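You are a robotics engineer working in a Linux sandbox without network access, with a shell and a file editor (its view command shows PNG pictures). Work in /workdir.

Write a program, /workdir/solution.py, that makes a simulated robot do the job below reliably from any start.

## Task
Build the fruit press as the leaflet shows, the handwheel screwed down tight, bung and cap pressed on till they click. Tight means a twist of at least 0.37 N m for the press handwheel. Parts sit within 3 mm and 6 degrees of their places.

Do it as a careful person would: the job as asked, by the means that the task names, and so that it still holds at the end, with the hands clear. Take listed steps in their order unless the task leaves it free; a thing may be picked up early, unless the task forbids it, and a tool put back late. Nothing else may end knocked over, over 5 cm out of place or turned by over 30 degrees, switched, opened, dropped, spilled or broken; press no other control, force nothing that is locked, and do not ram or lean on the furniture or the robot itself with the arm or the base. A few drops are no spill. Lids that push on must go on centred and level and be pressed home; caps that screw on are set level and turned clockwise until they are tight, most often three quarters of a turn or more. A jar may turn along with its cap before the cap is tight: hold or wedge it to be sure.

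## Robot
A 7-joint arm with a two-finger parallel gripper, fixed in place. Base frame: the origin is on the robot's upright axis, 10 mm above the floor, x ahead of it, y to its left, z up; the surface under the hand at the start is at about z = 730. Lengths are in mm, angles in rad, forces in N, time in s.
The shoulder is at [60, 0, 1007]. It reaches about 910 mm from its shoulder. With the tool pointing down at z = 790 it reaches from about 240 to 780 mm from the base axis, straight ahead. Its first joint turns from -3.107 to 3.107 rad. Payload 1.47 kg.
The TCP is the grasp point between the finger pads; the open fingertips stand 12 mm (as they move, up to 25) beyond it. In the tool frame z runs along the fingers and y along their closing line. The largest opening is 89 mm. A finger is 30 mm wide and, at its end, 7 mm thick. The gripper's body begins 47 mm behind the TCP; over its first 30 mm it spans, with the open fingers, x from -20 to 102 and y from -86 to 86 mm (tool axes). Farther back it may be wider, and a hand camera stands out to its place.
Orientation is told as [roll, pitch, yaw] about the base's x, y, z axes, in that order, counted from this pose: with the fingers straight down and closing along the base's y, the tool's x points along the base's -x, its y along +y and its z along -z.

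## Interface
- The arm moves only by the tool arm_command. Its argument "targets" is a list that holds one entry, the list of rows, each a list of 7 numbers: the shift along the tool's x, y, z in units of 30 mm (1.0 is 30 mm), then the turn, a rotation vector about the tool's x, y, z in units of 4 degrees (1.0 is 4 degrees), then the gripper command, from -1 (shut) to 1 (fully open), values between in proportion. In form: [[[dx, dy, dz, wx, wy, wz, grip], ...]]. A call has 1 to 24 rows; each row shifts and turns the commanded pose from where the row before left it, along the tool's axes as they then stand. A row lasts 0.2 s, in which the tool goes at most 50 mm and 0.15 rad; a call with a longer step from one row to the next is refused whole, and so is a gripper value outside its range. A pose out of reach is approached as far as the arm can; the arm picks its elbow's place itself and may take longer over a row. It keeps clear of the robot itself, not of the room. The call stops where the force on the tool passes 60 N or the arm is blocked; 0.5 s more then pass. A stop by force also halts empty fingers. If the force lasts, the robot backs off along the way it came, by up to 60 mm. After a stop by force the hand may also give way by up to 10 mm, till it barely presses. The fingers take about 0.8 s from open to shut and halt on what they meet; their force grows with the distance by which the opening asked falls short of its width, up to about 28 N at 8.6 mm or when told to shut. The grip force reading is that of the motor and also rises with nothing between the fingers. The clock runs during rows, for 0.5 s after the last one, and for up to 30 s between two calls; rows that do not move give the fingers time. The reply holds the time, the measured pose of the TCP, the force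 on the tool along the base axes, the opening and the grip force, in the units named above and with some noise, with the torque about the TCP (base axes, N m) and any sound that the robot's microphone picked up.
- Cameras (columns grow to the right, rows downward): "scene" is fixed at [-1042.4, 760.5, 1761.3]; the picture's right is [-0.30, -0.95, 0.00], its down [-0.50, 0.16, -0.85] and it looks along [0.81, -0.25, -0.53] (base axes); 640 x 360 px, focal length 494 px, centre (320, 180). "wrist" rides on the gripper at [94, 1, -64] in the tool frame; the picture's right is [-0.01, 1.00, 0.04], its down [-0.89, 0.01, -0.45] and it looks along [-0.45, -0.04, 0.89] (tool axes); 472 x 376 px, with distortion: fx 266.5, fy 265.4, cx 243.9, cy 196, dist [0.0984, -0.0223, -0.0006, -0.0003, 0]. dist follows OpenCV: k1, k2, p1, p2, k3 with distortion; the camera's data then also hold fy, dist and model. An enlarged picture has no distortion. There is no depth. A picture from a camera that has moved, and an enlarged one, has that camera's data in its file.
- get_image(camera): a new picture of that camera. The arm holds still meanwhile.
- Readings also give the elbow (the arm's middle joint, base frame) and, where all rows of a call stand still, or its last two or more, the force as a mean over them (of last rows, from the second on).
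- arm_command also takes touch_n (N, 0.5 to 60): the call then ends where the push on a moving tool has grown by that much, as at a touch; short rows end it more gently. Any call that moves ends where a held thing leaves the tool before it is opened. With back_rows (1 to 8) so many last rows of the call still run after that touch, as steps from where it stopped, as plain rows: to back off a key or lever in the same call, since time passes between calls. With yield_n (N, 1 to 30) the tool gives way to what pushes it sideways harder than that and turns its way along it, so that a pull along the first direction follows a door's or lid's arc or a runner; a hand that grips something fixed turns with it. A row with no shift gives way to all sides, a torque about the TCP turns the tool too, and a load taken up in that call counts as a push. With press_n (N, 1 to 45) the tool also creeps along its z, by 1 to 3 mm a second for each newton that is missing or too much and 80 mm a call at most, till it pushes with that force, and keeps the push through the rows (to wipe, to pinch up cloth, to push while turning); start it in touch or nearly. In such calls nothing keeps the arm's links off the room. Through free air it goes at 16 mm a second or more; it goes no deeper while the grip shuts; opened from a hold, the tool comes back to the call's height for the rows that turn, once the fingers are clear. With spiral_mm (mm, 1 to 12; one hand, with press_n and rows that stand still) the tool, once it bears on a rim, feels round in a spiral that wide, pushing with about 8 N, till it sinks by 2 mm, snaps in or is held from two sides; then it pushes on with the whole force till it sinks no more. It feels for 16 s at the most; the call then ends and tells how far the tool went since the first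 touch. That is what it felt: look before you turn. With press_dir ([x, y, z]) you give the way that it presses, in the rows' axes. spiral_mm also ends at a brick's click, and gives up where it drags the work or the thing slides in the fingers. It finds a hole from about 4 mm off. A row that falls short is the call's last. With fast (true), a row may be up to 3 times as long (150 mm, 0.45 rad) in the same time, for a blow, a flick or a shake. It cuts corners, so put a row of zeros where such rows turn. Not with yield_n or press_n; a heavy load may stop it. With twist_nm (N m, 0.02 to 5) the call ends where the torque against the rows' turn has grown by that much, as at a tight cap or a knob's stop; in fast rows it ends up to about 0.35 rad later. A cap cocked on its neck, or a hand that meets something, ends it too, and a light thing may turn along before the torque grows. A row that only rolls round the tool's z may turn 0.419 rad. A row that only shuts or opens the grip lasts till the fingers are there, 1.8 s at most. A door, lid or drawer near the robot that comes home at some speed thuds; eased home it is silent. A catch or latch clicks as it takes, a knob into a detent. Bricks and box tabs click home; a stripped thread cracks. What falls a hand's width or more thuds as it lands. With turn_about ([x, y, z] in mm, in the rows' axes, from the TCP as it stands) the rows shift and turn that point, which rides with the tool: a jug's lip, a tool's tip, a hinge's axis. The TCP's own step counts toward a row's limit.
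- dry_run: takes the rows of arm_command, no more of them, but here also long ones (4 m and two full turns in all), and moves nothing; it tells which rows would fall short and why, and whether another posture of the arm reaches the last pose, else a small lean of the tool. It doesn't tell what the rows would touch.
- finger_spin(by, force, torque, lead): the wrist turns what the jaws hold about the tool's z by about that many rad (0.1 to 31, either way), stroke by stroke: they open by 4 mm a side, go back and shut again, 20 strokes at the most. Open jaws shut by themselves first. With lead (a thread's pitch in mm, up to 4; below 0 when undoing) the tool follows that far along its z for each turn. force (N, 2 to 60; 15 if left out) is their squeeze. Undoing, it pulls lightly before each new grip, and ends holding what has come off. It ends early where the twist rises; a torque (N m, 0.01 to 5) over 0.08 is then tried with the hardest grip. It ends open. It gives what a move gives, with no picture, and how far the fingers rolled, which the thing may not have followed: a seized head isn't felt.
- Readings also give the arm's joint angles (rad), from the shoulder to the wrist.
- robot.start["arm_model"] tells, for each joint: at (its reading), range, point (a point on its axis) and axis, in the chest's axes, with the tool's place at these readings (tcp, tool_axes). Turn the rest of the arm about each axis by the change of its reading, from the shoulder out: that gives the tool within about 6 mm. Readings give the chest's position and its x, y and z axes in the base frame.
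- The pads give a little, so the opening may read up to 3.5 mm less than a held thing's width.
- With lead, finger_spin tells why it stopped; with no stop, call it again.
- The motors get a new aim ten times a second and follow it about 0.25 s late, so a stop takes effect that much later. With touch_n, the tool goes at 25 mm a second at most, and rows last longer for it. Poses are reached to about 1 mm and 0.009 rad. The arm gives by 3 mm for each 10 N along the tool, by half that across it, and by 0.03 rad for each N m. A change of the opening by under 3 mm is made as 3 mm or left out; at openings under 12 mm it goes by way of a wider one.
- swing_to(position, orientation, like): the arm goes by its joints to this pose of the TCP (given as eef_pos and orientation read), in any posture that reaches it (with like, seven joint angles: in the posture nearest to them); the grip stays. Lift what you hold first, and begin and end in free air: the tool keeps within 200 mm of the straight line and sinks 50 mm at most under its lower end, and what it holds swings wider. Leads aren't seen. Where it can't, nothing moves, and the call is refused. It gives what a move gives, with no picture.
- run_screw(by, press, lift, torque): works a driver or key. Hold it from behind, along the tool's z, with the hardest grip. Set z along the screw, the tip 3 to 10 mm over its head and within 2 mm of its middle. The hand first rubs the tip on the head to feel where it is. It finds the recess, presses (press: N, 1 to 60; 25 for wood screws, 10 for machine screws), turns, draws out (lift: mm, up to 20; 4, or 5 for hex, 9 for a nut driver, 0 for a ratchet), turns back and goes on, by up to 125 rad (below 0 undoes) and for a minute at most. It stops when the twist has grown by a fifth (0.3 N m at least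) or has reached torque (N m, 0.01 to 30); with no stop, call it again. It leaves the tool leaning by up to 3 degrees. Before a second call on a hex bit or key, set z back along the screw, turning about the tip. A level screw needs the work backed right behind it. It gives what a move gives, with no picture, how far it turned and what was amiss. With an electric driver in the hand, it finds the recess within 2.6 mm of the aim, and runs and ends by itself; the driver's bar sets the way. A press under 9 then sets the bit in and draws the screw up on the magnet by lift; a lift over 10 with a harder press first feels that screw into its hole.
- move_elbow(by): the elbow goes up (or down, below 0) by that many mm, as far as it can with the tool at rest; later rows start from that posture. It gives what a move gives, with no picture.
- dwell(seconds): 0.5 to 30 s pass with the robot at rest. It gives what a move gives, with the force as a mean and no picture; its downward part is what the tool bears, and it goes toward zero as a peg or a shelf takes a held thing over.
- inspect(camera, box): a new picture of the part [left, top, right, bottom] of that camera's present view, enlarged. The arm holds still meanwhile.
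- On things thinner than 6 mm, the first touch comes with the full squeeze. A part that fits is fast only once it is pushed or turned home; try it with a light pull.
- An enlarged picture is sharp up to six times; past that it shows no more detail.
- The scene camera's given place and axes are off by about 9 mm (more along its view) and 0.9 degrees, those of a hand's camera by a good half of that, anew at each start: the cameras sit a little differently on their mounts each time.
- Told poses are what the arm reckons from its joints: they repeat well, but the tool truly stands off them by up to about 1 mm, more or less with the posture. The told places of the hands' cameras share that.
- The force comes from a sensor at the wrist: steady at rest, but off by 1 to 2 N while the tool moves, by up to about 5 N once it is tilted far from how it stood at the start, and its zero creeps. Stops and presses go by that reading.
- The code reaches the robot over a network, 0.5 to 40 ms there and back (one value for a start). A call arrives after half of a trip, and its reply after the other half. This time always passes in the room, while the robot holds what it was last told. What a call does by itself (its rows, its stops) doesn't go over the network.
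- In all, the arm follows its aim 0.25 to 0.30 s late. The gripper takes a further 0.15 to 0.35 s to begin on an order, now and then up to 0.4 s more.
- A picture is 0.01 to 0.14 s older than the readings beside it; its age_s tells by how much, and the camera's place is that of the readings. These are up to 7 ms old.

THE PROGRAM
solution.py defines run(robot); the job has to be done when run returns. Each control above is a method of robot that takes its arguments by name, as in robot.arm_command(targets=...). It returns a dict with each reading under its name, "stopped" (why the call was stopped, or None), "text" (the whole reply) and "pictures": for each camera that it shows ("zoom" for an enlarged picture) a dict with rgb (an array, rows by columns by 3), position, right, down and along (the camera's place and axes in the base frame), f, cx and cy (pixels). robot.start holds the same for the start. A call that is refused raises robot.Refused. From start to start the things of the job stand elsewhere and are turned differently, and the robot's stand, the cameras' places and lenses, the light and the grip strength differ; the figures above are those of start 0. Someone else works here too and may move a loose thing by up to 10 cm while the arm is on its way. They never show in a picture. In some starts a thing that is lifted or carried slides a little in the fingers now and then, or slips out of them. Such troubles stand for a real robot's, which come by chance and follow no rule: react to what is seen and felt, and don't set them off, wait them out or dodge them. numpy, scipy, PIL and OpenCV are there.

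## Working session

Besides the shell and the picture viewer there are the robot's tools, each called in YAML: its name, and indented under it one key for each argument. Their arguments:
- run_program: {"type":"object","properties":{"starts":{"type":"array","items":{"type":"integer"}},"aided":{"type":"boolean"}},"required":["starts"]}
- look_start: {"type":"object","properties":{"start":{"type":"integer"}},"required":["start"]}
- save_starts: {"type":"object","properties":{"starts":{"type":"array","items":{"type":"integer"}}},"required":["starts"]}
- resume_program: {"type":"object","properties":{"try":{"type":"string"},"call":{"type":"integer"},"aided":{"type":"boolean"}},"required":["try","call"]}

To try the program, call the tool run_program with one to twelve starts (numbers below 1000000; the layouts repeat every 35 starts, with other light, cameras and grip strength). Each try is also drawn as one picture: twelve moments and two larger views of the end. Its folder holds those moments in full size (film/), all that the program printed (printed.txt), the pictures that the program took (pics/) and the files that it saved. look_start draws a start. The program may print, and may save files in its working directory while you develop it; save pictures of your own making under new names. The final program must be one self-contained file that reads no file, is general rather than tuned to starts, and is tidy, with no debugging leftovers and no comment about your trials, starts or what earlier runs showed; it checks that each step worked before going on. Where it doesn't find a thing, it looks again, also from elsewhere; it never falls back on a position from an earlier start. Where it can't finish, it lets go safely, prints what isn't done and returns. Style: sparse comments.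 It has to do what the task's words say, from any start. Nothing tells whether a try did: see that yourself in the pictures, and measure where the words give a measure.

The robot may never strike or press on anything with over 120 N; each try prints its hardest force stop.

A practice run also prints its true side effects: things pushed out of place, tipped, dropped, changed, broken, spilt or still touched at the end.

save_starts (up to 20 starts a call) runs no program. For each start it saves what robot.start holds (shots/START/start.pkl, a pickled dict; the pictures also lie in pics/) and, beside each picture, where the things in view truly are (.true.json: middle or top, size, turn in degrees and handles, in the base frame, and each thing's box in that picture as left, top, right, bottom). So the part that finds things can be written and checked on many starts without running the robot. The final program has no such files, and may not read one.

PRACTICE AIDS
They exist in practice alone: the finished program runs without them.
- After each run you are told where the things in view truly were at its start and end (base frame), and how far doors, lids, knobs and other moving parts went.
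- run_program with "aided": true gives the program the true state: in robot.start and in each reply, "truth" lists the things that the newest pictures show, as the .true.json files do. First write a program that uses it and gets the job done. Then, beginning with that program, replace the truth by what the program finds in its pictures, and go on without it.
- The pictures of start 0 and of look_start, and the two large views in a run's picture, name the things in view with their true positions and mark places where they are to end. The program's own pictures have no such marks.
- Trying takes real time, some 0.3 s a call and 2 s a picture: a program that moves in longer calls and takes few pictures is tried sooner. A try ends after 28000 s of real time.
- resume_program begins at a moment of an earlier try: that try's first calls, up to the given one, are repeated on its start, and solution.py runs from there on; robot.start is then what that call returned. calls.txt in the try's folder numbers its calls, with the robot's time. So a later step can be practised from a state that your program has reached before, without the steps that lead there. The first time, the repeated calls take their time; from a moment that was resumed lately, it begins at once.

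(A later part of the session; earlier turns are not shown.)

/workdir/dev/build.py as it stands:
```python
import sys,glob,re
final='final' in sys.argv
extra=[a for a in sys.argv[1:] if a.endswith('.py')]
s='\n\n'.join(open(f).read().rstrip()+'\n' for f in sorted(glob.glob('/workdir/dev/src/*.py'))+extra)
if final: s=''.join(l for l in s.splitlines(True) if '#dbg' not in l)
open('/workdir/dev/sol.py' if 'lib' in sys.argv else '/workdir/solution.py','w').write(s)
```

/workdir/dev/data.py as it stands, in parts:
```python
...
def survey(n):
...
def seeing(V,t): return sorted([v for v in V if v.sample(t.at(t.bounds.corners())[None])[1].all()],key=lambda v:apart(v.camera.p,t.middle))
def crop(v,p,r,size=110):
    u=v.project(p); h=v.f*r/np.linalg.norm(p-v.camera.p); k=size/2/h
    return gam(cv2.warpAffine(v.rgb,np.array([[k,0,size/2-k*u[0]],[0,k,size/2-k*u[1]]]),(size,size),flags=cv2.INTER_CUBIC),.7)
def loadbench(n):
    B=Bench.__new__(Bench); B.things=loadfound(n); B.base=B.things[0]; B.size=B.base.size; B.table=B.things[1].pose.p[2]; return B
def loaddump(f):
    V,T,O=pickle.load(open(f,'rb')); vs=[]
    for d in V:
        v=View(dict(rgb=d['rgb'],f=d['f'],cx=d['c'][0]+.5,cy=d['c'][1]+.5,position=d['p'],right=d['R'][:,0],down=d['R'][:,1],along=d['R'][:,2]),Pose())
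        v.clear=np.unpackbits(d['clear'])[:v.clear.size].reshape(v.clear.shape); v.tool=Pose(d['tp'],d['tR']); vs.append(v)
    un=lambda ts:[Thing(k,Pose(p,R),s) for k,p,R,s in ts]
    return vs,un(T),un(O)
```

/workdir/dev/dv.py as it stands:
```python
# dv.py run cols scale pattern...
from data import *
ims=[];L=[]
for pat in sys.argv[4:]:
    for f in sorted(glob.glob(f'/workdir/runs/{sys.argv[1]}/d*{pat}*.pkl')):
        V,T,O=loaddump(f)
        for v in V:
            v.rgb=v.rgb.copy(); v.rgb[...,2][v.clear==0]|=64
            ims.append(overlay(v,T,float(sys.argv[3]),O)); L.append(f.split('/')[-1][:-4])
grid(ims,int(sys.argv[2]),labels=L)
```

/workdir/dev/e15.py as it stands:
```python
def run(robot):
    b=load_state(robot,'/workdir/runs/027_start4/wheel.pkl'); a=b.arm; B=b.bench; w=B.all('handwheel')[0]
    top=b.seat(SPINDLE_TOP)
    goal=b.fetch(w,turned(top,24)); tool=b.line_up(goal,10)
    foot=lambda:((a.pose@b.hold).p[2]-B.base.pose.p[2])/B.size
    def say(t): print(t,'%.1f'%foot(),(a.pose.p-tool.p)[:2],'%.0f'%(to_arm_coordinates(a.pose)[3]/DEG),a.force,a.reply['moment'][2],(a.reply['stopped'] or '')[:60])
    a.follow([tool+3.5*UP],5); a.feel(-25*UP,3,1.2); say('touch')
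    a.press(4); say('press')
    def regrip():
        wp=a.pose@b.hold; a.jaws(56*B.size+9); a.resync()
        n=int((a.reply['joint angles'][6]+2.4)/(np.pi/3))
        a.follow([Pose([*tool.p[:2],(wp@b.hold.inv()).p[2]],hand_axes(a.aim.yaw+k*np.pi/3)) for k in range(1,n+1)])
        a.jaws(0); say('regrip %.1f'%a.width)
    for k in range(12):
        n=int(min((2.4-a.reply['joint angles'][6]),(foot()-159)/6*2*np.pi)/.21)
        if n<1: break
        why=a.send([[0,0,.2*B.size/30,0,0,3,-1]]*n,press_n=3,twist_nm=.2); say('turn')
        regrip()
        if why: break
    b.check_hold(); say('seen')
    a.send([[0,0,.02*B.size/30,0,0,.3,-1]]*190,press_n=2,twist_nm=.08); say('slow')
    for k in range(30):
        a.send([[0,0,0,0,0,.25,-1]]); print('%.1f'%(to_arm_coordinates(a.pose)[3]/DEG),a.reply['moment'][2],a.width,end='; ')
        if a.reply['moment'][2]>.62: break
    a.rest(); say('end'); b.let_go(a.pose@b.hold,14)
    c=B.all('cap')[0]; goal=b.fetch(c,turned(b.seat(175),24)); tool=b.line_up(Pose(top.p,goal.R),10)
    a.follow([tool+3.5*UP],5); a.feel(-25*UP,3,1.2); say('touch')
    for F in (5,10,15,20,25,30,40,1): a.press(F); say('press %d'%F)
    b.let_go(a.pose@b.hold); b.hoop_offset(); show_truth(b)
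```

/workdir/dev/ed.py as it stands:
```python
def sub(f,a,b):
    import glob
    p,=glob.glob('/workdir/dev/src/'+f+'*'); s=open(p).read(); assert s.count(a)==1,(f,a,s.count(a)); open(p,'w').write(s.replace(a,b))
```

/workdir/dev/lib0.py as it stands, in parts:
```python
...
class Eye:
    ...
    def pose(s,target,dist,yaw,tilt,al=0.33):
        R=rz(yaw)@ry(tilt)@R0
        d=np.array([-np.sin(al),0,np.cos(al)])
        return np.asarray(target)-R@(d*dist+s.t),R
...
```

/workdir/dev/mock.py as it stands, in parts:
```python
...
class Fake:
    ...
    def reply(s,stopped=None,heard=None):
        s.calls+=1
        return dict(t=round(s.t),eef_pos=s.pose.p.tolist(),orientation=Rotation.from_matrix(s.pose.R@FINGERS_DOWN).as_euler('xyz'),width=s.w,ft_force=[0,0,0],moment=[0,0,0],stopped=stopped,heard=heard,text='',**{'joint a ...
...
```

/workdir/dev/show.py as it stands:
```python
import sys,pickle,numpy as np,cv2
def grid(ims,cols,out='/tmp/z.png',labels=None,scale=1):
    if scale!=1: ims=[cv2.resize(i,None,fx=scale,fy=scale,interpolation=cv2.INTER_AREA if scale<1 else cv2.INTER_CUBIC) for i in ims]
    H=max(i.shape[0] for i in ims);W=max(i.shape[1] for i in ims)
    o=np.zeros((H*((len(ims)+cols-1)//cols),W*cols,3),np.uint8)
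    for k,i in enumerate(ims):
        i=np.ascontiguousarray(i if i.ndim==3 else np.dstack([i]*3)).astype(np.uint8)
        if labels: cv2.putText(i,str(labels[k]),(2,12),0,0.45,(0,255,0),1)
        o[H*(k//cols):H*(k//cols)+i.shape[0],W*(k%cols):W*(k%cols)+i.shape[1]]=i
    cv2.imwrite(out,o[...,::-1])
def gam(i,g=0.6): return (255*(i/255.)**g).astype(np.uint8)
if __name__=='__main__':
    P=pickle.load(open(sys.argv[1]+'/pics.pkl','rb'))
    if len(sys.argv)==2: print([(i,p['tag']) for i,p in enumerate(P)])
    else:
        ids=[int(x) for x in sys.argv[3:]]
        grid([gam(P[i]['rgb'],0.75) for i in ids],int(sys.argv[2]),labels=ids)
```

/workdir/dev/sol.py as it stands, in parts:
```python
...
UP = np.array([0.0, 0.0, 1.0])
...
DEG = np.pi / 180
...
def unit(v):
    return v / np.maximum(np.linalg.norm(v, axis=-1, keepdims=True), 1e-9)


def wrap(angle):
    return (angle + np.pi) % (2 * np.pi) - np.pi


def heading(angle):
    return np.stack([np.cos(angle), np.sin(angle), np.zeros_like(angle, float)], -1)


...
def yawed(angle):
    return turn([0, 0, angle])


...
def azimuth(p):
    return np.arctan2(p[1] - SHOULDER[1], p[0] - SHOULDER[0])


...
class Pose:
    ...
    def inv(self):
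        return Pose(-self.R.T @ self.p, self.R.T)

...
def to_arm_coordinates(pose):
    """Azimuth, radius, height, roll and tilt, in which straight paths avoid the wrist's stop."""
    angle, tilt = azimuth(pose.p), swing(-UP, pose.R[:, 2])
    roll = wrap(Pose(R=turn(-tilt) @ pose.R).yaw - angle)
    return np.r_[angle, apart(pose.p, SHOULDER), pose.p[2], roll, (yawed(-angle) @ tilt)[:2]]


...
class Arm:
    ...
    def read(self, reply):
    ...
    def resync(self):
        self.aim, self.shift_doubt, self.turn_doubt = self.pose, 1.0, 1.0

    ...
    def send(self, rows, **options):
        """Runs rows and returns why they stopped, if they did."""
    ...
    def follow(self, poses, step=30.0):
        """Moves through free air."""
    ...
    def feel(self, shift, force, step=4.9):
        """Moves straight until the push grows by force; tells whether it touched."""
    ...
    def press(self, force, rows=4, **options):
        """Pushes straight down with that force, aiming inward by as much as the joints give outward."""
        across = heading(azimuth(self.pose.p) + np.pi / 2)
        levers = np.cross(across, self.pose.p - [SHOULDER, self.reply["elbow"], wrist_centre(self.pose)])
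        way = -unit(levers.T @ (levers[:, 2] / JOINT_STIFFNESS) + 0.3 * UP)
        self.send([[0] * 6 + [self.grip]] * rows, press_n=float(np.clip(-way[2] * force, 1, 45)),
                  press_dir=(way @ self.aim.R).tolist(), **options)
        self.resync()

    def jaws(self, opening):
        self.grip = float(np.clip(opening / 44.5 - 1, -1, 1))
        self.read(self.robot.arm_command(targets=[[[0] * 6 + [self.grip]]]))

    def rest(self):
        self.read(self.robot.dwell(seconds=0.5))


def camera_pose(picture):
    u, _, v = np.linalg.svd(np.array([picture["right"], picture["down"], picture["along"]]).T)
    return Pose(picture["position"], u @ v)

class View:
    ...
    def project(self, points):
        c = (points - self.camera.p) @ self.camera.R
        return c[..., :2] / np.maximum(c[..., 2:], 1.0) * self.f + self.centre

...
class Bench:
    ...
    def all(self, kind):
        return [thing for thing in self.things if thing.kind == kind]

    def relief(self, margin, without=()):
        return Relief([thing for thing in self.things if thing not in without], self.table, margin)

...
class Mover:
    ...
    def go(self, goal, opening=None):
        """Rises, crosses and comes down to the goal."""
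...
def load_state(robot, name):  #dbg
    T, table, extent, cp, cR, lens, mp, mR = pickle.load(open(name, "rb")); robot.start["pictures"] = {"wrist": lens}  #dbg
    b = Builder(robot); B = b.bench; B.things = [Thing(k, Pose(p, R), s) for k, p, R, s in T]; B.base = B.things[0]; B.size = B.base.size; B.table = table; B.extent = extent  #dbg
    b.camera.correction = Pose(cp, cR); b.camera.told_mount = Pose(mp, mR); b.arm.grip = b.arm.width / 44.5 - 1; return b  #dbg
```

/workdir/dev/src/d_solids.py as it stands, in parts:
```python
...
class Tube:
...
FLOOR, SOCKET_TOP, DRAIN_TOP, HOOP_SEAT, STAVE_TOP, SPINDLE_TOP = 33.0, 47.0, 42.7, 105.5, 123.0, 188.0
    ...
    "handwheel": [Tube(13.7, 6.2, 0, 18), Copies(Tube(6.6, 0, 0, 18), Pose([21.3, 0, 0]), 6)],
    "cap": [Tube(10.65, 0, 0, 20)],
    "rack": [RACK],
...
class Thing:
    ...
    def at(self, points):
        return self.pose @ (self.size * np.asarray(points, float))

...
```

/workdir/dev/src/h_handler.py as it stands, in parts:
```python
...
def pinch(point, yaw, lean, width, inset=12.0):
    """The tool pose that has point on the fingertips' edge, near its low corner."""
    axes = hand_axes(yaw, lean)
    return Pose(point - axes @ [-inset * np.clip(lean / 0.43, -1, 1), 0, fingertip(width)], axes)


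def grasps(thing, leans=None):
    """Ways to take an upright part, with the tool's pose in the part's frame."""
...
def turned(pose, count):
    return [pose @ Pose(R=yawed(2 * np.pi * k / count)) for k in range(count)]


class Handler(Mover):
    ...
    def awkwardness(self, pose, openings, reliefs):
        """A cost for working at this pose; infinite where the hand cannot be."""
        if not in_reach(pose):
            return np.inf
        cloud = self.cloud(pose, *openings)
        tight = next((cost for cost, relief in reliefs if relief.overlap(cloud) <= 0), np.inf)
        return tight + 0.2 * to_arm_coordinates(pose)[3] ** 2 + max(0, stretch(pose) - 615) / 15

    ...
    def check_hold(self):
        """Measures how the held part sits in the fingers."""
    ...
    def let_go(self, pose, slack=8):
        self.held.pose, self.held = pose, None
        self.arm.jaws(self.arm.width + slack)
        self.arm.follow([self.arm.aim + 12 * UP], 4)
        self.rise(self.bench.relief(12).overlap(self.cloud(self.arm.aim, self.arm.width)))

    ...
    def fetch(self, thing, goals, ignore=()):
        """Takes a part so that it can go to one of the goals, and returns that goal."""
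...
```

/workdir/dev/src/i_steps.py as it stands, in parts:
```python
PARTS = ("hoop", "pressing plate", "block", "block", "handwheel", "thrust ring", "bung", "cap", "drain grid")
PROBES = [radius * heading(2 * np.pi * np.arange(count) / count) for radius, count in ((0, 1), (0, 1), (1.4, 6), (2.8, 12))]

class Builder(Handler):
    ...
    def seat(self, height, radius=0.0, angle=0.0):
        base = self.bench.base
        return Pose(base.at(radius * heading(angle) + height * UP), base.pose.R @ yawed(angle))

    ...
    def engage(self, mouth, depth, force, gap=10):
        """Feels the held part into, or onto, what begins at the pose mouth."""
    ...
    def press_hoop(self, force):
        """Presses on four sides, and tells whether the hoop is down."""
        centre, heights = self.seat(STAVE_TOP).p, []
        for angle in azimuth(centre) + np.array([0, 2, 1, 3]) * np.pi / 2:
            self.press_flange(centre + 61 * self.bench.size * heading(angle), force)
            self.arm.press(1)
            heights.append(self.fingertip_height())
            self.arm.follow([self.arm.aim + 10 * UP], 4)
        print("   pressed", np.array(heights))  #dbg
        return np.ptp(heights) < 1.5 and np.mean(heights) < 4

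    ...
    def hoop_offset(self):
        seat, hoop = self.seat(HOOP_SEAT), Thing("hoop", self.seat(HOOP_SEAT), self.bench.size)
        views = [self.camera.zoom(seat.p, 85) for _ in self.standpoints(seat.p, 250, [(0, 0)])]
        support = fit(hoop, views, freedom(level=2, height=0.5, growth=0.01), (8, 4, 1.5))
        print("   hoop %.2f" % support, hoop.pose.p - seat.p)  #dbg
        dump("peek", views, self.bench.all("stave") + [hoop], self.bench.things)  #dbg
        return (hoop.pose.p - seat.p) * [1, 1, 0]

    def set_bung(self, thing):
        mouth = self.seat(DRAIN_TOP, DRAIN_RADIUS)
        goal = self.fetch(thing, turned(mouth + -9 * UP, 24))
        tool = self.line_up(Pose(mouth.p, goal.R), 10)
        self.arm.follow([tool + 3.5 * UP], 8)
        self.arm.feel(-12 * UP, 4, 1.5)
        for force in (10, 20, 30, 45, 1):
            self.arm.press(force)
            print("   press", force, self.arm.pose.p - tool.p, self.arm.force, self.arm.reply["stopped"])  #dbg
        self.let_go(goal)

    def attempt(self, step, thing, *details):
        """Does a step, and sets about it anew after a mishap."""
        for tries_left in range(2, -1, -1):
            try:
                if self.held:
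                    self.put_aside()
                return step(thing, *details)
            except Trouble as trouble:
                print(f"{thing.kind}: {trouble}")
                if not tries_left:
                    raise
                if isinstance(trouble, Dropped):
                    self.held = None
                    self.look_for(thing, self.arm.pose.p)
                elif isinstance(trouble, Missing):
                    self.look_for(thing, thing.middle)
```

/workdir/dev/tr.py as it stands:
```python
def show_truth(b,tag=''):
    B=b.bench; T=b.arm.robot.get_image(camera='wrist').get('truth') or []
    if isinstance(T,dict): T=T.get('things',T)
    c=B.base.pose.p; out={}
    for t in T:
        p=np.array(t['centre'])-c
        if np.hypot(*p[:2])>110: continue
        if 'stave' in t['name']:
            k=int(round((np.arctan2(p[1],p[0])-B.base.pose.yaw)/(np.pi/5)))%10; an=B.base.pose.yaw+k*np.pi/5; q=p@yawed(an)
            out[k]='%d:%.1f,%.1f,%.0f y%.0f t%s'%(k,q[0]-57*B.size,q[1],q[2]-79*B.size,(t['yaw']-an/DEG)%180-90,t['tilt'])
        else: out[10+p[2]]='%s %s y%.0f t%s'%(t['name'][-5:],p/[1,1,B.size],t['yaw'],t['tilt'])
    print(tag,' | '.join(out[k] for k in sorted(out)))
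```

```bash
cd /workdir && grep -v "dry (" runs/038_start4/printed.txt | head -40 | cut -c1-700; tail -3 runs/038_start4/calls.txt | cut -c1-300
```

```text
   plan 0.5 [ -0.3 599.  762.7   0.4   0.    0. ] [  0.5 523.7 938.7   0.    0.    0. ]
   check handwheel 0.48 [ 1.5  0.7 -0.1] yaw 0.0 tilt 0.0 s 1.001
   grip w 47.6 of 46.9 [-0.1 -0.1  0.5] [-0.4  0.5  0.1]
   hold 0.38 foot [0.1 0.2 0. ] turn [ 0.  -0.7 -0. ] s 1.003
   base 0.51 [0.1 0.4 0.1] 0.00
touch 184.4 [0.5 0.4] 1 [ 0.1  0.8 -2.1] -0.01 stopped in row 8: the force on the tool changed by as much a
press 184.4 [0.5 0.3] 1 [0.6 1.1 2.3] -0.01 
turn 181.9 [-0.3 -0.9] -131 [ 1.4 -0.7  2.3] -0.05 
regrip 47.6 181.0 [-0.1  0.1] 109 [-0.2  0.4  0.1] -0.01 
turn 176.9 [-0.1 -0.2] -131 [ 0.4 -2.2  2.2] 0.02 
regrip 47.6 176.5 [ 0.2 -0.1] 109 [-0.5  0.3  0. ] -0.01 
turn 172.5 [ 0.2 -0. ] -131 [-0.6  0.9  2.5] 0.02 
regrip 47.6 172.2 [-0.   0.2] 109 [-0.2  0.3  0.2] -0.02 
turn 168.3 [-0.1 -0.2] -131 [-1.1 -0.1  4.4] 0.03 
regrip 47.6 167.0 [ 0.5 -0.2] 109 [-0.2  0.4  0. ] -0.02 
turn 163.0 [-0.   0.5] -131 [-1.  -0.2  4.1] 0.03 
regrip 47.6 161.3 [ 0.3 -0.5] 109 [0.  0.4 0.1] -0.01 
turn 159.2 [-0.4 -0. ] -23 [-3.   0.3  2.9] 0.01 
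regrip 47.6 159.8 [-0.   0.5] 97 [-0.2  0.3  0.1] -0.01 
turn 159.1 [0.1 0.4] 49 [-0.5 -0.2  1.7] 0.01 
regrip 47.6 158.3 [ 0.2 -0.1] 109 [-0.1  0.3  0. ] -0.01 
   hold 0.34 foot [-1.6  0.1  2.3] turn [-0.   2.3 -0. ] s 1.004
seen 160.8 [ 0.2 -0.1] 109 [-0.1  0.3  0. ] -0.01 
slow 156.0 [-0.2  0.3] -119 [-1.8  0.   1.4] 0.01 
-120.1 -0.05 47.6; -121.2 0.0 47.6; -122.1 0.0 47.6; -123.2 -0.01 47.6; -124.2 0.03 47.6; -125.2 -0.05 47.6; -126.2 0.02 47.6; -127.2 0.0 47.6; -128.2 -0.02 47.6; -129.2 0.01 47.6; -130.2 -0.05 47.6; -131.2 0.02 47.6; -132.2 -0.05 47.6; -133.5 0.0 47.6; -134.2 0.0 47.6; -135.2 0.01 47.6; -136.2 0.03 47.6; -137.2 -0.04 47.6; -138.2 0.03 47.6; -139.2 -0.06 47.6; -140.2 0.02 47.6; -141.3 -0.05 47.6; -142.4 0.03 47.6; -143.2 -0.06 47.6; -144.2 -0.02 47.6; -145.2 0.01 47.6; -146.2 0.02 47.6; -147.2 -0.01 47.6; -148.3 -0.04 47.6; -149.3 0.03 47.6; end 155.5 [-0.2  0.3] -149 [-0.1  0.2  0.4] 0.02 
Traceback (most recent call last):
  File "solution.py", line 1437, in run
    c=B.all('cap')[0]; goal=b.fetch(c,turned(b.seat(175),24)); tool=b.line_up(Pose(top.p,goal.R),10)
                            ~~~~~~~^^^^^^^^^^^^^^^^^^^^^^^^^^
  File "solution.py", line 1191, in fetch
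    self.rearrange(thing)
    ~~~~~~~~~~~~~~^^^^^^^
  File "solution.py", line 1182, in rearrange
    raise Trouble(f"the hand cannot get at the {thing.kind}")
<run_path>.Trouble: the hand cannot get at the cap
551 723.4 s dry_run
552 723.4 s dry_run
553 723.4 s dry_run
```

```bash
cd /workdir
python3 - <<'E'
s=open('/workdir/dev/e15.py').read()
s=s.replace("""    for k in range(12):
        n=int(min((2.4-a.reply['joint angles'][6]),(foot()-159)/6*2*np.pi)/.21)
""","""    left=120
    for k in range(12):
        n=min(int((2.4-a.reply['joint angles'][6])/.21),left); left-=n
""").replace("    b.check_hold(); say('seen')\n","").replace("range(30)","range(40)").replace("    c=B.all('cap')[0];","    b.go(pinch(top.p+40*UP,azimuth(top.p),0,0)); c=B.all('cap')[0];")
open('/workdir/dev/e15.py','w').write(s)
E
python3 dev/build.py dev/tr.py dev/e15.py && python3 -c "import solution"
```

```text
(no output)
```

resume_program:
  try: "027_start4"
  call: 437
  aided: true

```text
start 4: the program ran to its end; ended at 740 s after 128 calls; force stops 0; side effects: press handle was turned back after it was tightened; picture: runs/039_start4/film.png
truly, at the start (base frame, mm): oak stave middle [306.0, 597.0, 784.0], turned -159.0 degrees; oak stave middle [319.0, 560.0, 784.0], turned -159.0 degrees; oak stave middle [333.0, 523.0, 784.0], turned -159.0 degrees; oak stave middle [347.0, 487.0, 784.0], turned -159.0 degrees; oak stave middle [361.0, 450.0, 784.0], turned -159.0 degrees; oak stave middle [361.0, 618.0, 784.0], turned -159.0 degrees; oak stave middle [375.0, 581.0, 784.0], turned -159.0 degrees; oak stave middle [389.0, 544.0, 784.0], turned -159.0 degrees; oak stave middle [403.0, 508.0, 784.0], turned -159.0 degrees; oak stave middle [416.0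, 471.0, 784.0], turned -159.0 degrees; basket hoop middle [377.0, 22.0, 746.0], turned 167.0 degrees; drain grid middle [490.0, -214.0, 744.0], turned 94.0 degrees; pressing plate middle [538.0, 57.0, 764.0], turned -126.0 degrees; pressing block middle [346.0, 368.0, 746.0], turned 79.0 degrees; pressing block middle [658.0, -124.0, 746.0], turned 174.0 degrees; thrust ring middle [310.0, 231.0, 740.0], turned 151.0 degrees
truly, at the end (base frame, mm): oak stave middle [474.0, 223.0, 810.0], turned -67.0 degrees; oak stave middle [489.0, 282.0, 810.0], turned -140.0 degrees; oak stave middle [550.0, 287.0, 810.0], turned 148.0 degrees; oak stave middle [574.0, 230.0, 810.0], turned -104.0 degrees; oak stave middle [526.0, 190.0, 810.0], turned -176.0 degrees; oak stave middle [472.0, 254.0, 810.0], turned -103.0 degrees; oak stave middle [518.0, 294.0, 810.0], turned -174.0 degrees; oak stave middle [571.0, 262.0, 810.0], turned -68.0 degrees; oak stave middle [556.0, 202.0, 810.0], turned -139.0 degrees; oak stave middle [494.0, 197.0, 810.0], turned 147.0 degrees; basket hoop middle [525.0, 240.0, 845.0], turned -170.0 degrees; pressing plate middle [523.0, 243.0, 811.0], turned -95.0 degrees; pressing block middle [522.0, 243.0, 867.0], turned 63.0 degrees; pressing block middle [523.0, 243.0, 848.0], turned -144.0 degrees; thrust ring middle [523.0, 243.0, 880.0], turned 141.0 degrees; press handwheel middle [522.0, 242.0, 898.0], turned -61.0 degrees
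.01 
turn 152.6 [-0.4 -3.6] -132 [ 0.7 -8.2  4.3] 0.02 
regrip 51.6 150.7 [-4.2  4.8] 108 [-4.2 -3.1  2.2] -0.03 
turn 148.5 [6.2 3.4] 0 [13.7 -2.4  2.2] 0.08 
regrip 52.4 144.2 [-7.9  5.2] 120 [ 2.8  3.1 -0.1] 0.03 
   STOPPED 664.7 stopped in row 12: the torque grew by the amount asked; the commanded pose is now the meas [516.2 249.8 897.3] ['_run_module_as_main', '_run_code', '<module>', 'run', 'send']
slow 144.1 [-6.6  7. ] 107 [0.1 0.8 0.2] -0.02 stopped in row 12: the torque grew by the amount asked; the 
106.1 0.03 52.4; 105.1 0.02 52.4; 104.2 0.06 52.4; 103.2 0.06 52.4; 102.4 0.06 52.4; 101.2 0.06 52.4; 100.3 0.06 52.4; 99.2 0.06 52.4; 98.4 0.07 52.4; 97.4 0.1 52.4; 96.0 0.09 52.4; 95.2 0.09 52.4; 94.3 0.08 52.4; 93.2 0.08 52.4; 92.2 0.11 52.4; 91.6 0.11 52.4; 90.2 0.11 52.4; 89.1 0.12 52.4; 88.4 0.12 52.4; 87.1 0.11 52.4; 86.3 0.14 52.4; 85.2 0.13 52.4; 84.3 0.14 52.4; 83.2 0.14 52.4; 82.4 0.14 52.4; 81.5 0.14 52.4; 80.2 0.15 52.4; 79.5 0.16 52.4; 78.4 0.14 52.4; 77.2 0.15 52.4; 76.4 0.14 52.4; 75.2 0.15 52.4; 74.6 0.14 52.4; 73.4 0.14 52.4; 72.1 0.15 52.4; 71.4 0.15 52.4; 70.2 0.15 52.4; 69.4 0.15 52.4; 68.8 0.15 52.4; 67.5 0.15 52.4; end 144.4 [-1.9  7.9] 67 [12.5  5.7 -0. ] 0.15 
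   plan 1.7 [  0.9 550.2 766.5   1.    0.    0. ] [  0.5 523.7 930.3   0.    0.    0. ]
   check cap 0.58 [-0.8  3.2 -0.4] yaw 0.0 tilt 0.0 s 0.994
   grip w 20.0 of 19.9 [ 3.3 -0.7  0.1] [-0.1  0.3 -0.2]
   hold 0.36 foot [-1.  -0.1  0.1] turn [-0.  4. -0.] s 0.984
   base 0.49 [-0.4  0.3  0.1] 0.00
touch 183.9 [ 0.7 -0.8] -6 [ 3.9  2.5 -2.3] -0.01 stopped in row 8: the force on the tool changed by as much a
press 5 181.3 [ 0.7 -1. ] -6 [4.8 3.  0.9] 0.0 
press 10 180.8 [ 0.2 -1.2] -6 [5.  2.1 5.7] 0.0 
press 15 180.9 [ 0.  -1.2] -6 [ 5.2  2.1 11.5] 0.0 
press 20 180.8 [-0.1 -1.2] -6 [ 4.8  1.9 16.8] 0.0 
press 25 177.8 [-0.8 -1.5] -6 [ 4.4  1.8 20.3] 0.03 
press 30 177.7 [-0.9 -1.5] -6 [ 3.4  1.1 27.1] 0.03 
press 40 177.2 [-1.3 -1.7] -6 [ 2.5  0.7 35.9] 0.01 
press 1 178.1 [-0.5 -1.3] -6 [ 3.   1.9 14.8] -0.01 
   hoop 0.35 [ 2.5 -2.4  0.2]
 0:1.5,-1.2,1 y-1 t0 | 1:-0.2,-1.9,1 y-0 t0 | 2:-1.2,-2.1,1 y1 t0 | 3:-1.5,-0.9,1 y-0 t0 | 4:-2.6,-0.5,1 y-0 t0 | 5:-2.3,0.7,1 y-0 t0 | 6:-2.2,1.9,1 y2 t2 | 7:-1.2,1.3,1 y-0 t2 | 8:-0.4,1.6,1 y1 t2 | 9:0.4,-0.4,1 y1 t1 | plate [-0.8 -0.1 80.8] y-95 t0 |  hoop [  1.2  -3.1 117.1] y-170 t0 | block [ -0.8  -0.1 120.3] y-144 t0 | block [ -1.8  -0.1 140.6] y63 t0 |  ring [ -0.8  -0.1 154.5] y141 t0 | wheel [ -1.8  -1.1 173.7] y-61 t0
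```

```bash
cd /workdir && grep -v "dry (" runs/039_start4/printed.txt | head -22 | cut -c1-200; python3 dev/dv.py 039_start4 4 1.0 check hold
```

```text
   plan 0.5 [ -0.3 599.  762.7   0.4   0.    0. ] [  0.5 523.7 938.7   0.    0.    0. ]
   check handwheel 0.48 [ 1.  -0.   0.1] yaw 0.1 tilt 0.0 s 1.003
   grip w 47.6 of 46.9 [-1.1  0.1  0.4] [-0.3  0.6  0. ]
   hold 0.39 foot [ 0.2  0.1 -0.1] turn [-0.  -0.4 -0. ] s 1.002
   base 0.53 [0.5 0.4 0.1] 0.01
touch 184.0 [0.2 0.1] 1 [-0.4 -0.5 -0.4] 0.0 stopped in row 8: the force on the tool changed by as much a
press 183.9 [0.2 0.1] 1 [1.2 0.5 1.4] -0.01 
turn 181.8 [0.6 0.6] -132 [2.7 2.  1.1] 0.03 
regrip 47.6 180.8 [-0.4  0.9] 109 [2.5 2.7 0.1] -0.01 
turn 176.5 [ 0.2 -1.1] -131 [ 0.4 -0.2  4.2] 0.03 
regrip 47.6 174.5 [-0.4  1.4] 109 [ 1.7  1.6 -0.1] -0.02 
turn 170.4 [ 0.3 -1.3] -131 [ 1.8 -2.2  4. ] 0.02 
regrip 47.6 168.1 [-1.8  2.3] 108 [-0.   0.4  0.1] -0.01 
turn 164.0 [-0.3 -2.9] -132 [-0.1 -7.5  3.4] 0.02 
regrip 51.6 162.5 [-2.6  3.7] 108 [-3.3 -2.5  1.6] -0.01 
turn 158.2 [1.  2.2] -132 [ 3.3 -4.1  1.2] 0.03 
regrip 52.8 157.2 [-2.7  3.4] 108 [-0.   0.2  0.1] -0.01 
turn 152.6 [-0.4 -3.6] -132 [ 0.7 -8.2  4.3] 0.02 
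regrip 51.6 150.7 [-4.2  4.8] 108 [-4.2 -3.1  2.2] -0.03 
turn 148.5 [6.2 3.4] 0 [13.7 -2.4  2.2] 0.08 
regrip 52.4 144.2 [-7.9  5.2] 120 [ 2.8  3.1 -0.1] 0.03 
   STOPPED 664.7 stopped in row 12: the torque grew by the amount asked; the commanded pose is now the meas [516.2 249.8 897.3] ['_run_module_as_main', '_run_code', '<module>', 'run', 'send']
```

View /tmp/z.png

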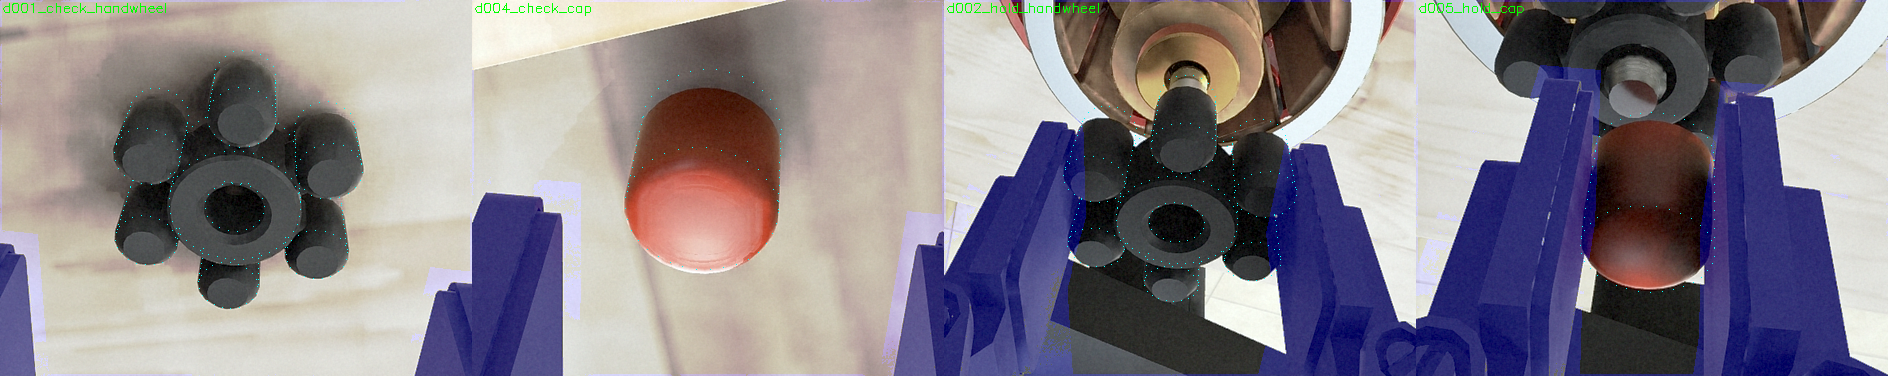

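```bash
cd /workdir
cat > /tmp/c.py <<'E'
import sys; sys.path.insert(0,'/workdir/dev')
from data import *
V,T,O=loaddump('/workdir/runs/039_start4/d004_check_cap.pkl'); v=V[0]; t=T[0]
print(t.size,t.pose.p,(v.camera.p-t.pose.p))
d=unit((v.camera.p-t.pose.p)*[1,1,0]); ims=[]
def draw(v,p,s,k=2.6):
    im=cv2.resize(gam(v.rgb,.7),None,fx=k,fy=k,interpolation=cv2.INTER_CUBIC)
    for r,z in ((10.65,0),(10.65,17),(8,20)):
        for u in (v.project(p+s*(r*heading(np.arange(0,6.28,.07))+z*UP))+.5)*k-.5: cv2.circle(im,tuple(u.round().astype(int).tolist()),1,(0,255,255))
    u=(v.project(p+10*UP)*k).astype(int); return im[max(0,u[1]-330):u[1]+330,max(0,u[0]-280):u[0]+280]
ims.append(draw(v,t.pose.p-3.2*d+.4*UP,.936))
for n in (4,13):
    B=loadbench(n); c=B.all('cap')[0]; wide,zoom,tiles,_,_=survey(n)
    for w in seeing(wide+zoom+tiles,c)[-1:]: ims.append(crop(w,c.middle,22,500))
grid(ims,3)
E
python3 /tmp/c.py; grep -l "spindle cap" shots/*/pics/*.true.json | head -3; grep -o '"name": "spindle cap"[^}]*' -r runs/*/pics/*.json | head -3
```

```text
0.9310187972518399 [416.9 421.4 735. ] [  2.8  98.4 141.9]
```

View /tmp/z.png

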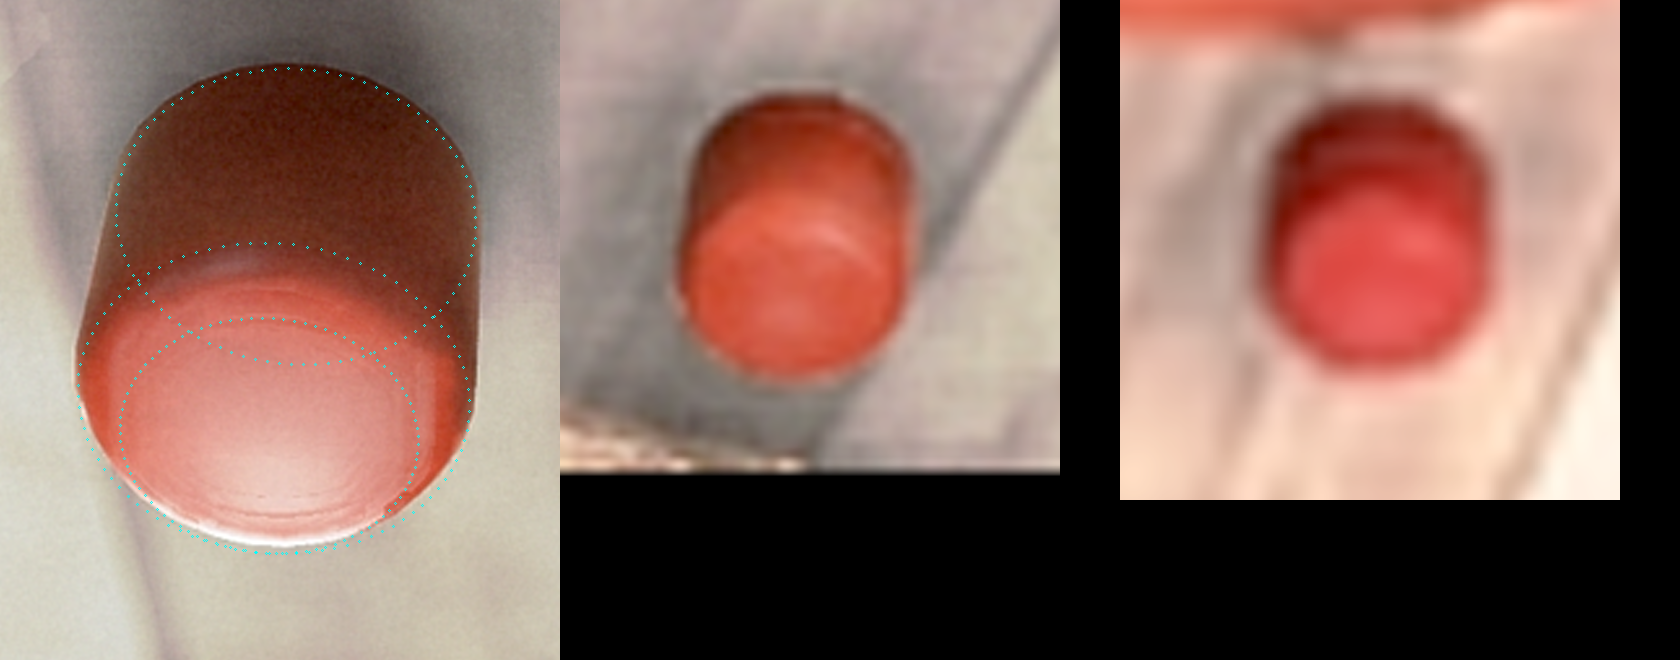

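```bash
cd /workdir && cat > /tmp/p.py <<'E'
import sys; sys.path.insert(0,'/workdir/dev')
from ed import sub
sub('d_','"cap": [Tube(10.65, 0, 0, 20)],','"cap": [Tube(10.85, 0, 0, 17), Tube(1, 0, 0, 20)],')
sub('b_','''                  press_dir=(way @ self.aim.R).tolist(), **options)
        self.resync()
''','''                  press_dir=(way @ self.aim.R).tolist(), **options)
        self.resync_loaded()

    def resync_loaded(self):
        self.resync()
        self.aim, self.shift_doubt = self.pose + -self.force * [0.25, 0.25, 0.45], 10.0

    def ease(self):
        """Takes a push back."""
        for _ in range(4):
            self.press(1)
            if self.force[2] < 5:
                break
''')
sub('i_','''            self.arm.press(1)
            heights''','''            self.arm.ease()
            heights''')
s=open('/workdir/dev/src/i_steps.py').read()
old=s[s.index('    def set_bung'):s.index('    def attempt')]
sub('i_',old,'''    def start_fit(self, thing, mouth):
        """Sets the bung or the cap on its seat, as far as a light push takes it."""
        arm = self.arm
        goal = self.fetch(thing, turned(mouth + -9 * UP, 24))
        tool = self.engage(Pose(mouth.p, goal.R), 4, 5)
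        arm.heard = ""
        arm.press(12, 8)
        print("   started", arm.pose.p - tool.p, arm.force)  #dbg
        arm.ease()
        self.let_go(tool @ self.hold + (arm.pose.p - tool.p) * UP)

    def press_home(self, thing):
        """Presses on a part's top with the shut fingers until it snaps in."""
        arm, top = self.arm, thing.at(2 * thing.bounds.middle)
        reliefs = [(cost, self.bench.relief(margin, [thing])) for cost, margin in ((0, 4), (2, 2), (8, 0))]
        pose = min((pinch(top, yaw, 0, 0) for yaw in np.arange(0, 360, 10) * DEG),
                   key=lambda pose: self.awkwardness(pose + -4 * UP, [0], reliefs))
        print("   awk", self.awkwardness(pose + -4 * UP, [0], reliefs))  #dbg
        self.go(pose + 8 * UP, 0)
        arm.feel(-16 * UP, 3, 1.5)
        print("   top", arm.pose.p - pose.p, (arm.pose.p[2] - 25.5 - self.bench.base.pose.p[2]) / thing.size)  #dbg
        for force in (10, 15, 20, 25, 30, 35, 40, 45):
            arm.press(force, 6)
            print("   press", force, arm.pose.p - pose.p, arm.force)  #dbg
            if "snap" in arm.heard:
                break
        arm.ease()
        print("   top", arm.pose.p - pose.p, (arm.pose.p[2] - 25.5 - self.bench.base.pose.p[2]) / thing.size)  #dbg
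        arm.follow([arm.aim + 12 * UP], 4)

    def start_wheel(self, thing):
        goal = self.fetch(thing, turned(self.seat(SPINDLE_TOP), 24))
        tool = self.engage(goal, 4, 4)
        self.arm.press(3)
        thing.pose = tool @ self.hold + (self.arm.pose.p - tool.p) * UP

    def turn_wheel(self, angle, pace, twist):
        """Turns the held wheel clockwise by pace a row, and tells whether the twist stopped it."""
        arm, wheel = self.arm, self.held
        start, lead = arm.pose, PITCH * wheel.size / (2 * np.pi)
        screwed = lambda a: Pose(wheel.pose.p - lead * a * UP, yawed(-a)) @ Pose(-wheel.pose.p)
        rows = arm.rows([screwed(a) @ arm.aim for a in np.linspace(0, angle, int(angle / pace) + 2)[1:]], 30, 0.145)
        why = arm.send(rows, press_n=2, twist_nm=twist)
        arm.resync_loaded()
        done = angle / 2 + wrap(start.yaw - arm.pose.yaw - angle / 2)
        wheel.pose = screwed(done) @ wheel.pose
        if start.p[2] - arm.pose.p[2] < lead * done - 1.5:
            wheel.pose += UP * (lead * done - start.p[2] + arm.pose.p[2])
        print("   turn %.0f" % (done / DEG), "%.1f" % ((wheel.pose.p[2] - self.bench.base.pose.p[2]) / wheel.size), (arm.pose @ self.hold).p - wheel.pose.p, arm.force, arm.reply["moment"][2])  #dbg
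        return bool(why)

    def regrip_wheel(self):
        """Opens, rolls back by as many knobs as the wrist allows and shuts again."""
        arm, wheel = self.arm, self.held
        grasp = next(grasps(wheel))
        arm.jaws(grasp.width + 22)
        knobs = int((arm.reply["joint angles"][6] + ROLL_LIMIT) / (np.pi / 3))
        first = round(wrap(arm.pose.yaw - (wheel.pose @ grasp.tool).yaw) / (np.pi / 3))
        poses = [wheel.pose @ Pose(R=yawed((first + k) * np.pi / 3)) @ grasp.tool for k in range(knobs + 1)]
        arm.follow(poses)
        arm.follow(poses[-1:])
        arm.jaws(0)
        self.hold = poses[-1].inv() @ wheel.pose
        print("   regrip %.1f" % (arm.width - grasp.width), arm.pose.p - poses[-1].p, arm.force)  #dbg

''')
sub('i_','''PROBES =''','''PITCH, WHEEL_SEAT, ROLL_LIMIT = 6.0, 157.0, 2.3
PROBES =''')
E
python3 /tmp/p.py; cat > dev/e15.py <<'E'
def run(robot):
    b=load_state(robot,'/workdir/runs/027_start4/wheel.pkl'); a=b.arm; B=b.bench; w=B.all('handwheel')[0]
    b.start_wheel(w)
    for k in range(14):
        left=(w.pose.p[2]-b.seat(WHEEL_SEAT+2).p[2])/(PITCH*w.size)*2*np.pi
        room=ROLL_LIMIT-a.reply['joint angles'][6]
        if room<.7: b.regrip_wheel(); room=ROLL_LIMIT-a.reply['joint angles'][6]
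        if b.turn_wheel(min(left,room),.14,.2) if left>.2 else b.turn_wheel(room,.02,.1): break
    b.regrip_wheel()
    for k in range(40):
        a.send([[0,0,0,0,0,.5,-1]]); a.rest(); print('%.1f'%(to_arm_coordinates(a.pose)[3]/DEG),a.reply['moment'][2],a.width,end='; ')
        if a.reply['moment'][2]>.9: break
    print(a.reply['text']); show_truth(b); b.let_go(w.pose,22)
    top=b.seat(SPINDLE_TOP); b.go(pinch(top.p+40*UP,azimuth(top.p),0,0))
    c=B.all('cap')[0]; b.start_fit(c,top); b.press_home(c); b.hoop_offset()
E
python3 dev/build.py dev/tr.py dev/e15.py && python3 -c "import solution"
```

```text
(no output)
```

resume_program:
  try: "027_start4"
  call: 437
  aided: true

```text
start 4: the program crashed; ended at 799 s after 165 calls; force stops 0; side effects: stave rack is still touched; picture: runs/040_start4/film.png
truly, at the start (base frame, mm): oak stave middle [306.0, 597.0, 784.0], turned -159.0 degrees; oak stave middle [319.0, 560.0, 784.0], turned -159.0 degrees; oak stave middle [333.0, 523.0, 784.0], turned -159.0 degrees; oak stave middle [347.0, 487.0, 784.0], turned -159.0 degrees; oak stave middle [361.0, 450.0, 784.0], turned -159.0 degrees; oak stave middle [361.0, 618.0, 784.0], turned -159.0 degrees; oak stave middle [375.0, 581.0, 784.0], turned -159.0 degrees; oak stave middle [389.0, 544.0, 784.0], turned -159.0 degrees; oak stave middle [403.0, 508.0, 784.0], turned -159.0 degrees; oak stave middle [416.0, 471.0, 784.0], turned -159.0 degrees; basket hoop middle [377.0, 22.0, 746.0], turned 167.0 degrees; drain grid middle [490.0, -214.0, 744.0], turned 94.0 degrees; pressing plate middle [538.0, 57.0, 764.0], turned -126.0 degrees; pressing block middle [346.0, 368.0, 746.0], turned 79.0 degrees; pressing block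 middle [658.0, -124.0, 746.0], turned 174.0 degrees; thrust ring middle [310.0, 231.0, 740.0], turned 151.0 degrees
truly, at the end (base frame, mm): oak stave middle [472.0, 255.0, 810.0], turned -102.0 degrees; spindle cap middle [417.0, 418.0, 745.0], turned -17.0 degrees; stave rack middle [361.0, 534.0, 746.0], turned -69.0 degrees; fruit press pan middle [518.0, 235.0, 824.0], turned -32.0 degrees
1 157.6 [ 0.1 -0.5 -0.1] [ 2.5  0.3 -0.2] -0.08
   regrip 0.7 [-0.4  0.7 -0.1] [-0.3  0.1  0.3]
87.4 0.14 47.6; 85.4 0.12 47.6; 83.5 0.37 47.6; 81.8 0.37 48.0; 80.3 0.73 48.0; 78.3 0.55 48.4; 76.0 0.49 49.2; 74.1 0.52 49.6; 72.3 0.7 50.0; 70.5 0.61 50.4; 68.0 0.39 51.1; 66.2 0.37 51.6; 63.8 0.4 51.6; 62.1 0.43 52.0; 59.9 0.56 52.4; 57.9 0.41 52.4; 56.4 0.63 52.8; 53.7 0.43 52.8; 51.7 0.29 53.2; 49.5 0.25 53.2; 47.6 0.13 53.2; 45.3 0.25 52.8; 43.4 0.04 52.8; 41.1 0.01 52.4; 39.1 0.15 52.4; 37.2 0.12 52.0; 35.5 0.16 51.6; 33.1 0.03 51.1; 30.9 -0.11 50.8; 28.8 -0.06 50.4; 27.0 -0.28 50.0; 25.0 -0.16 49.6; 22.5 -0.38 48.4; 20.9 -0.44 48.0; 20.0 0.63 47.6; 18.6 0.8 48.0; 16.4 0.84 48.8; 14.4 0.55 49.2; 12.3 0.5 50.0; 10.2 0.62 50.4; t: 784.1
eef_pos: [523.7, 243.2, 909.9]
orientation: [0.002, -0.002, -2.48]
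ft_force: [0.2, -0.2, -0.5]
mean force: [0.13, 0.09, -0.31]
moment: [0.13, 0.07, 0.62]
width: 50.4
grasp_force: 27.8
joint angles: [0.276, 0.239, 0.225, 1.916, -0.066, 0.993, -0.133]
elbow: [170.9, 44.1, 1279.9]
chest position: [0.1, -0.1, 1006.9]
chest axes: [[1.0, 0.0, 0.0], [0.0, 1.0, 0.0], [0.0, 0.0, 1.0]]
 0:0.2,-0.9,1 y-1 t0 | 1:-0.2,-1.9,1 y-0 t0 | 2:-1.2,-2.1,1 y-0 t0 | 3:-1.5,-0.9,1 y-0 t0 | 4:-1.6,-0.9,1 y-0 t0 | 5:-1.8,-0.1,1 y-0 t0 | 6:-1.3,0.9,1 y2 t1 | 7:-1.1,-0.1,1 y-0 t2 | 8:-0.2,0.7,1 y2 t2 | 9:0.4,-0.4,1 y1 t0 | plate [ 0.2 -0.1 80.8] y-96 t0 |  hoop [  1.2  -3.1 117.1] y-171 t0 | block [  0.2  -0.1 120.3] y-145 t0 | block [ -1.8   0.9 140.6] y61 t0 |  ring [ -0.8  -0.1 154.5] y138 t0 | wheel [ -0.8  -0.1 167.3] y-73 t0
   plan 1.7 [  0.9 550.2 766.5   1.    0.    0. ] [  0.5 523.7 933.5   0.    0.    0. ]
   check cap 0.61 [ 0.2 -0.9 -0.1] yaw 0.0 tilt 0.0 s 0.996
Traceback (most recent call last):
  File "solution.py", line 1492, in run
    c=B.all('cap')[0]; b.start_fit(c,top); b.press_home(c); b.hoop_offset()
                       ~~~~~~~~~~~^^^^^^^
  File "solution.py", line 1371, in start_fit
    goal = self.fetch(thing, turned(mouth + -9 * UP, 24))
  File "solution.py", line 1200, in fetch
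    self.take(thing, plan[0])
    ~~~~~~~~~^^^^^^^^^^^^^^^^
  File "solution.py", line 1118, in take
    raise Missing(f"the fingers met something beside the {thing.kind}")
<run_path>.Missing: the fingers met something beside the cap
```

```bash
cd /workdir && grep -v "dry (" runs/040_start4/printed.txt | head -24 | cut -c1-160; python3 dev/dv.py 040_start4 4 1.2 check_cap; python3 - <<'E'
import cv2,glob
a=cv2.imread('/tmp/z.png'); f=cv2.imread('/workdir/runs/040_start4/film.png'); print(f.shape)
h=f.shape[0]; f=f[int(h*.55):]; f=cv2.resize(f,None,fx=a.shape[0]/f.shape[0],fy=a.shape[0]/f.shape[0]); import numpy as np
cv2.imwrite('/tmp/z.png',np.hstack([a,f[:a.shape[0]]]))
E
```

```text
   plan 0.5 [ -0.3 599.  762.7   0.4   0.    0. ] [  0.5 523.7 938.7   0.    0.    0. ]
   check handwheel 0.48 [ 1.4  0.5 -0.1] yaw 0.1 tilt 0.0 s 1.000
   grip w 47.6 of 46.9 [ 0.   0.  -0.4] [-0.3  0.3  0.3]
   hold 0.40 foot [0.  0.2 0.2] turn [ 0.  -0.4 -0. ] s 1.003
   base 0.52 [-0.1  0.3  0.1] 0.01
   probe [0. 0. 0.] True [ 1.1 -0.  -3.7] [ 1.4  0.6 -1.2]
   turn 132 181.9 [-0.3 -1.8 -0. ] [ 1.4 -1.8 -0.8] 0.02
   regrip 0.7 [ 0.1 -0.3  0.4] [-0.1  0.4  0. ]
   turn 238 178.0 [-0.3 -0.   0.6] [-0.6  0.3  2.4] 0.02
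   regrip 0.7 [-0.4 -0.1 -0.1] [-0.9  1.1  0. ]
   turn 240 174.0 [ 0.1 -0.7  0. ] [0.2 0.4 0.4] -0.02
   regrip 0.7 [ 0.1 -0.1 -0.1] [0.  0.5 0. ]
   turn 240 170.0 [ 0.2 -0.2  0.2] [-1.  -0.3  2.2] 0.02
   regrip 0.7 [-0.2 -0.   0.3] [-0.6 -0.1  1.1]
   turn 239 166.0 [-0.1 -0.5  0.4] [-2.9 -4.1  2.8] 0.03
   regrip 0.7 [ 0.1 -0.  -0.3] [-0.4  0.2  0.1]
   turn 239 162.0 [-0.3 -0.5 -0.6] [-1.9 -3.2  1.2] 0.02
   regrip 0.7 [-0.2  0.1  0.2] [-1.8 -0.8  0.5]
   turn 181 159.0 [ 0.1 -0.6  0.2] [-0.2 -2.4  1.4] 0.0
   turn 63 158.0 [-0.1 -0.6 -0.3] [-3.4 -2.6  1.7] -0.04
   regrip 0.7 [ 0.2 -0.5  0.1] [-0.3 -1.   0.4]
   STOPPED 706.2 stopped in row 19: the torque grew by the amount asked; the commanded pose is now the meas [523.6 242.9 910.1] ['_run_code', '<module>', 'run',
   turn 21 157.6 [ 0.1 -0.5 -0.1] [ 2.5  0.3 -0.2] -0.08
   regrip 0.7 [-0.4  0.7 -0.1] [-0.3  0.1  0.3]
(1000, 1280, 3)
```

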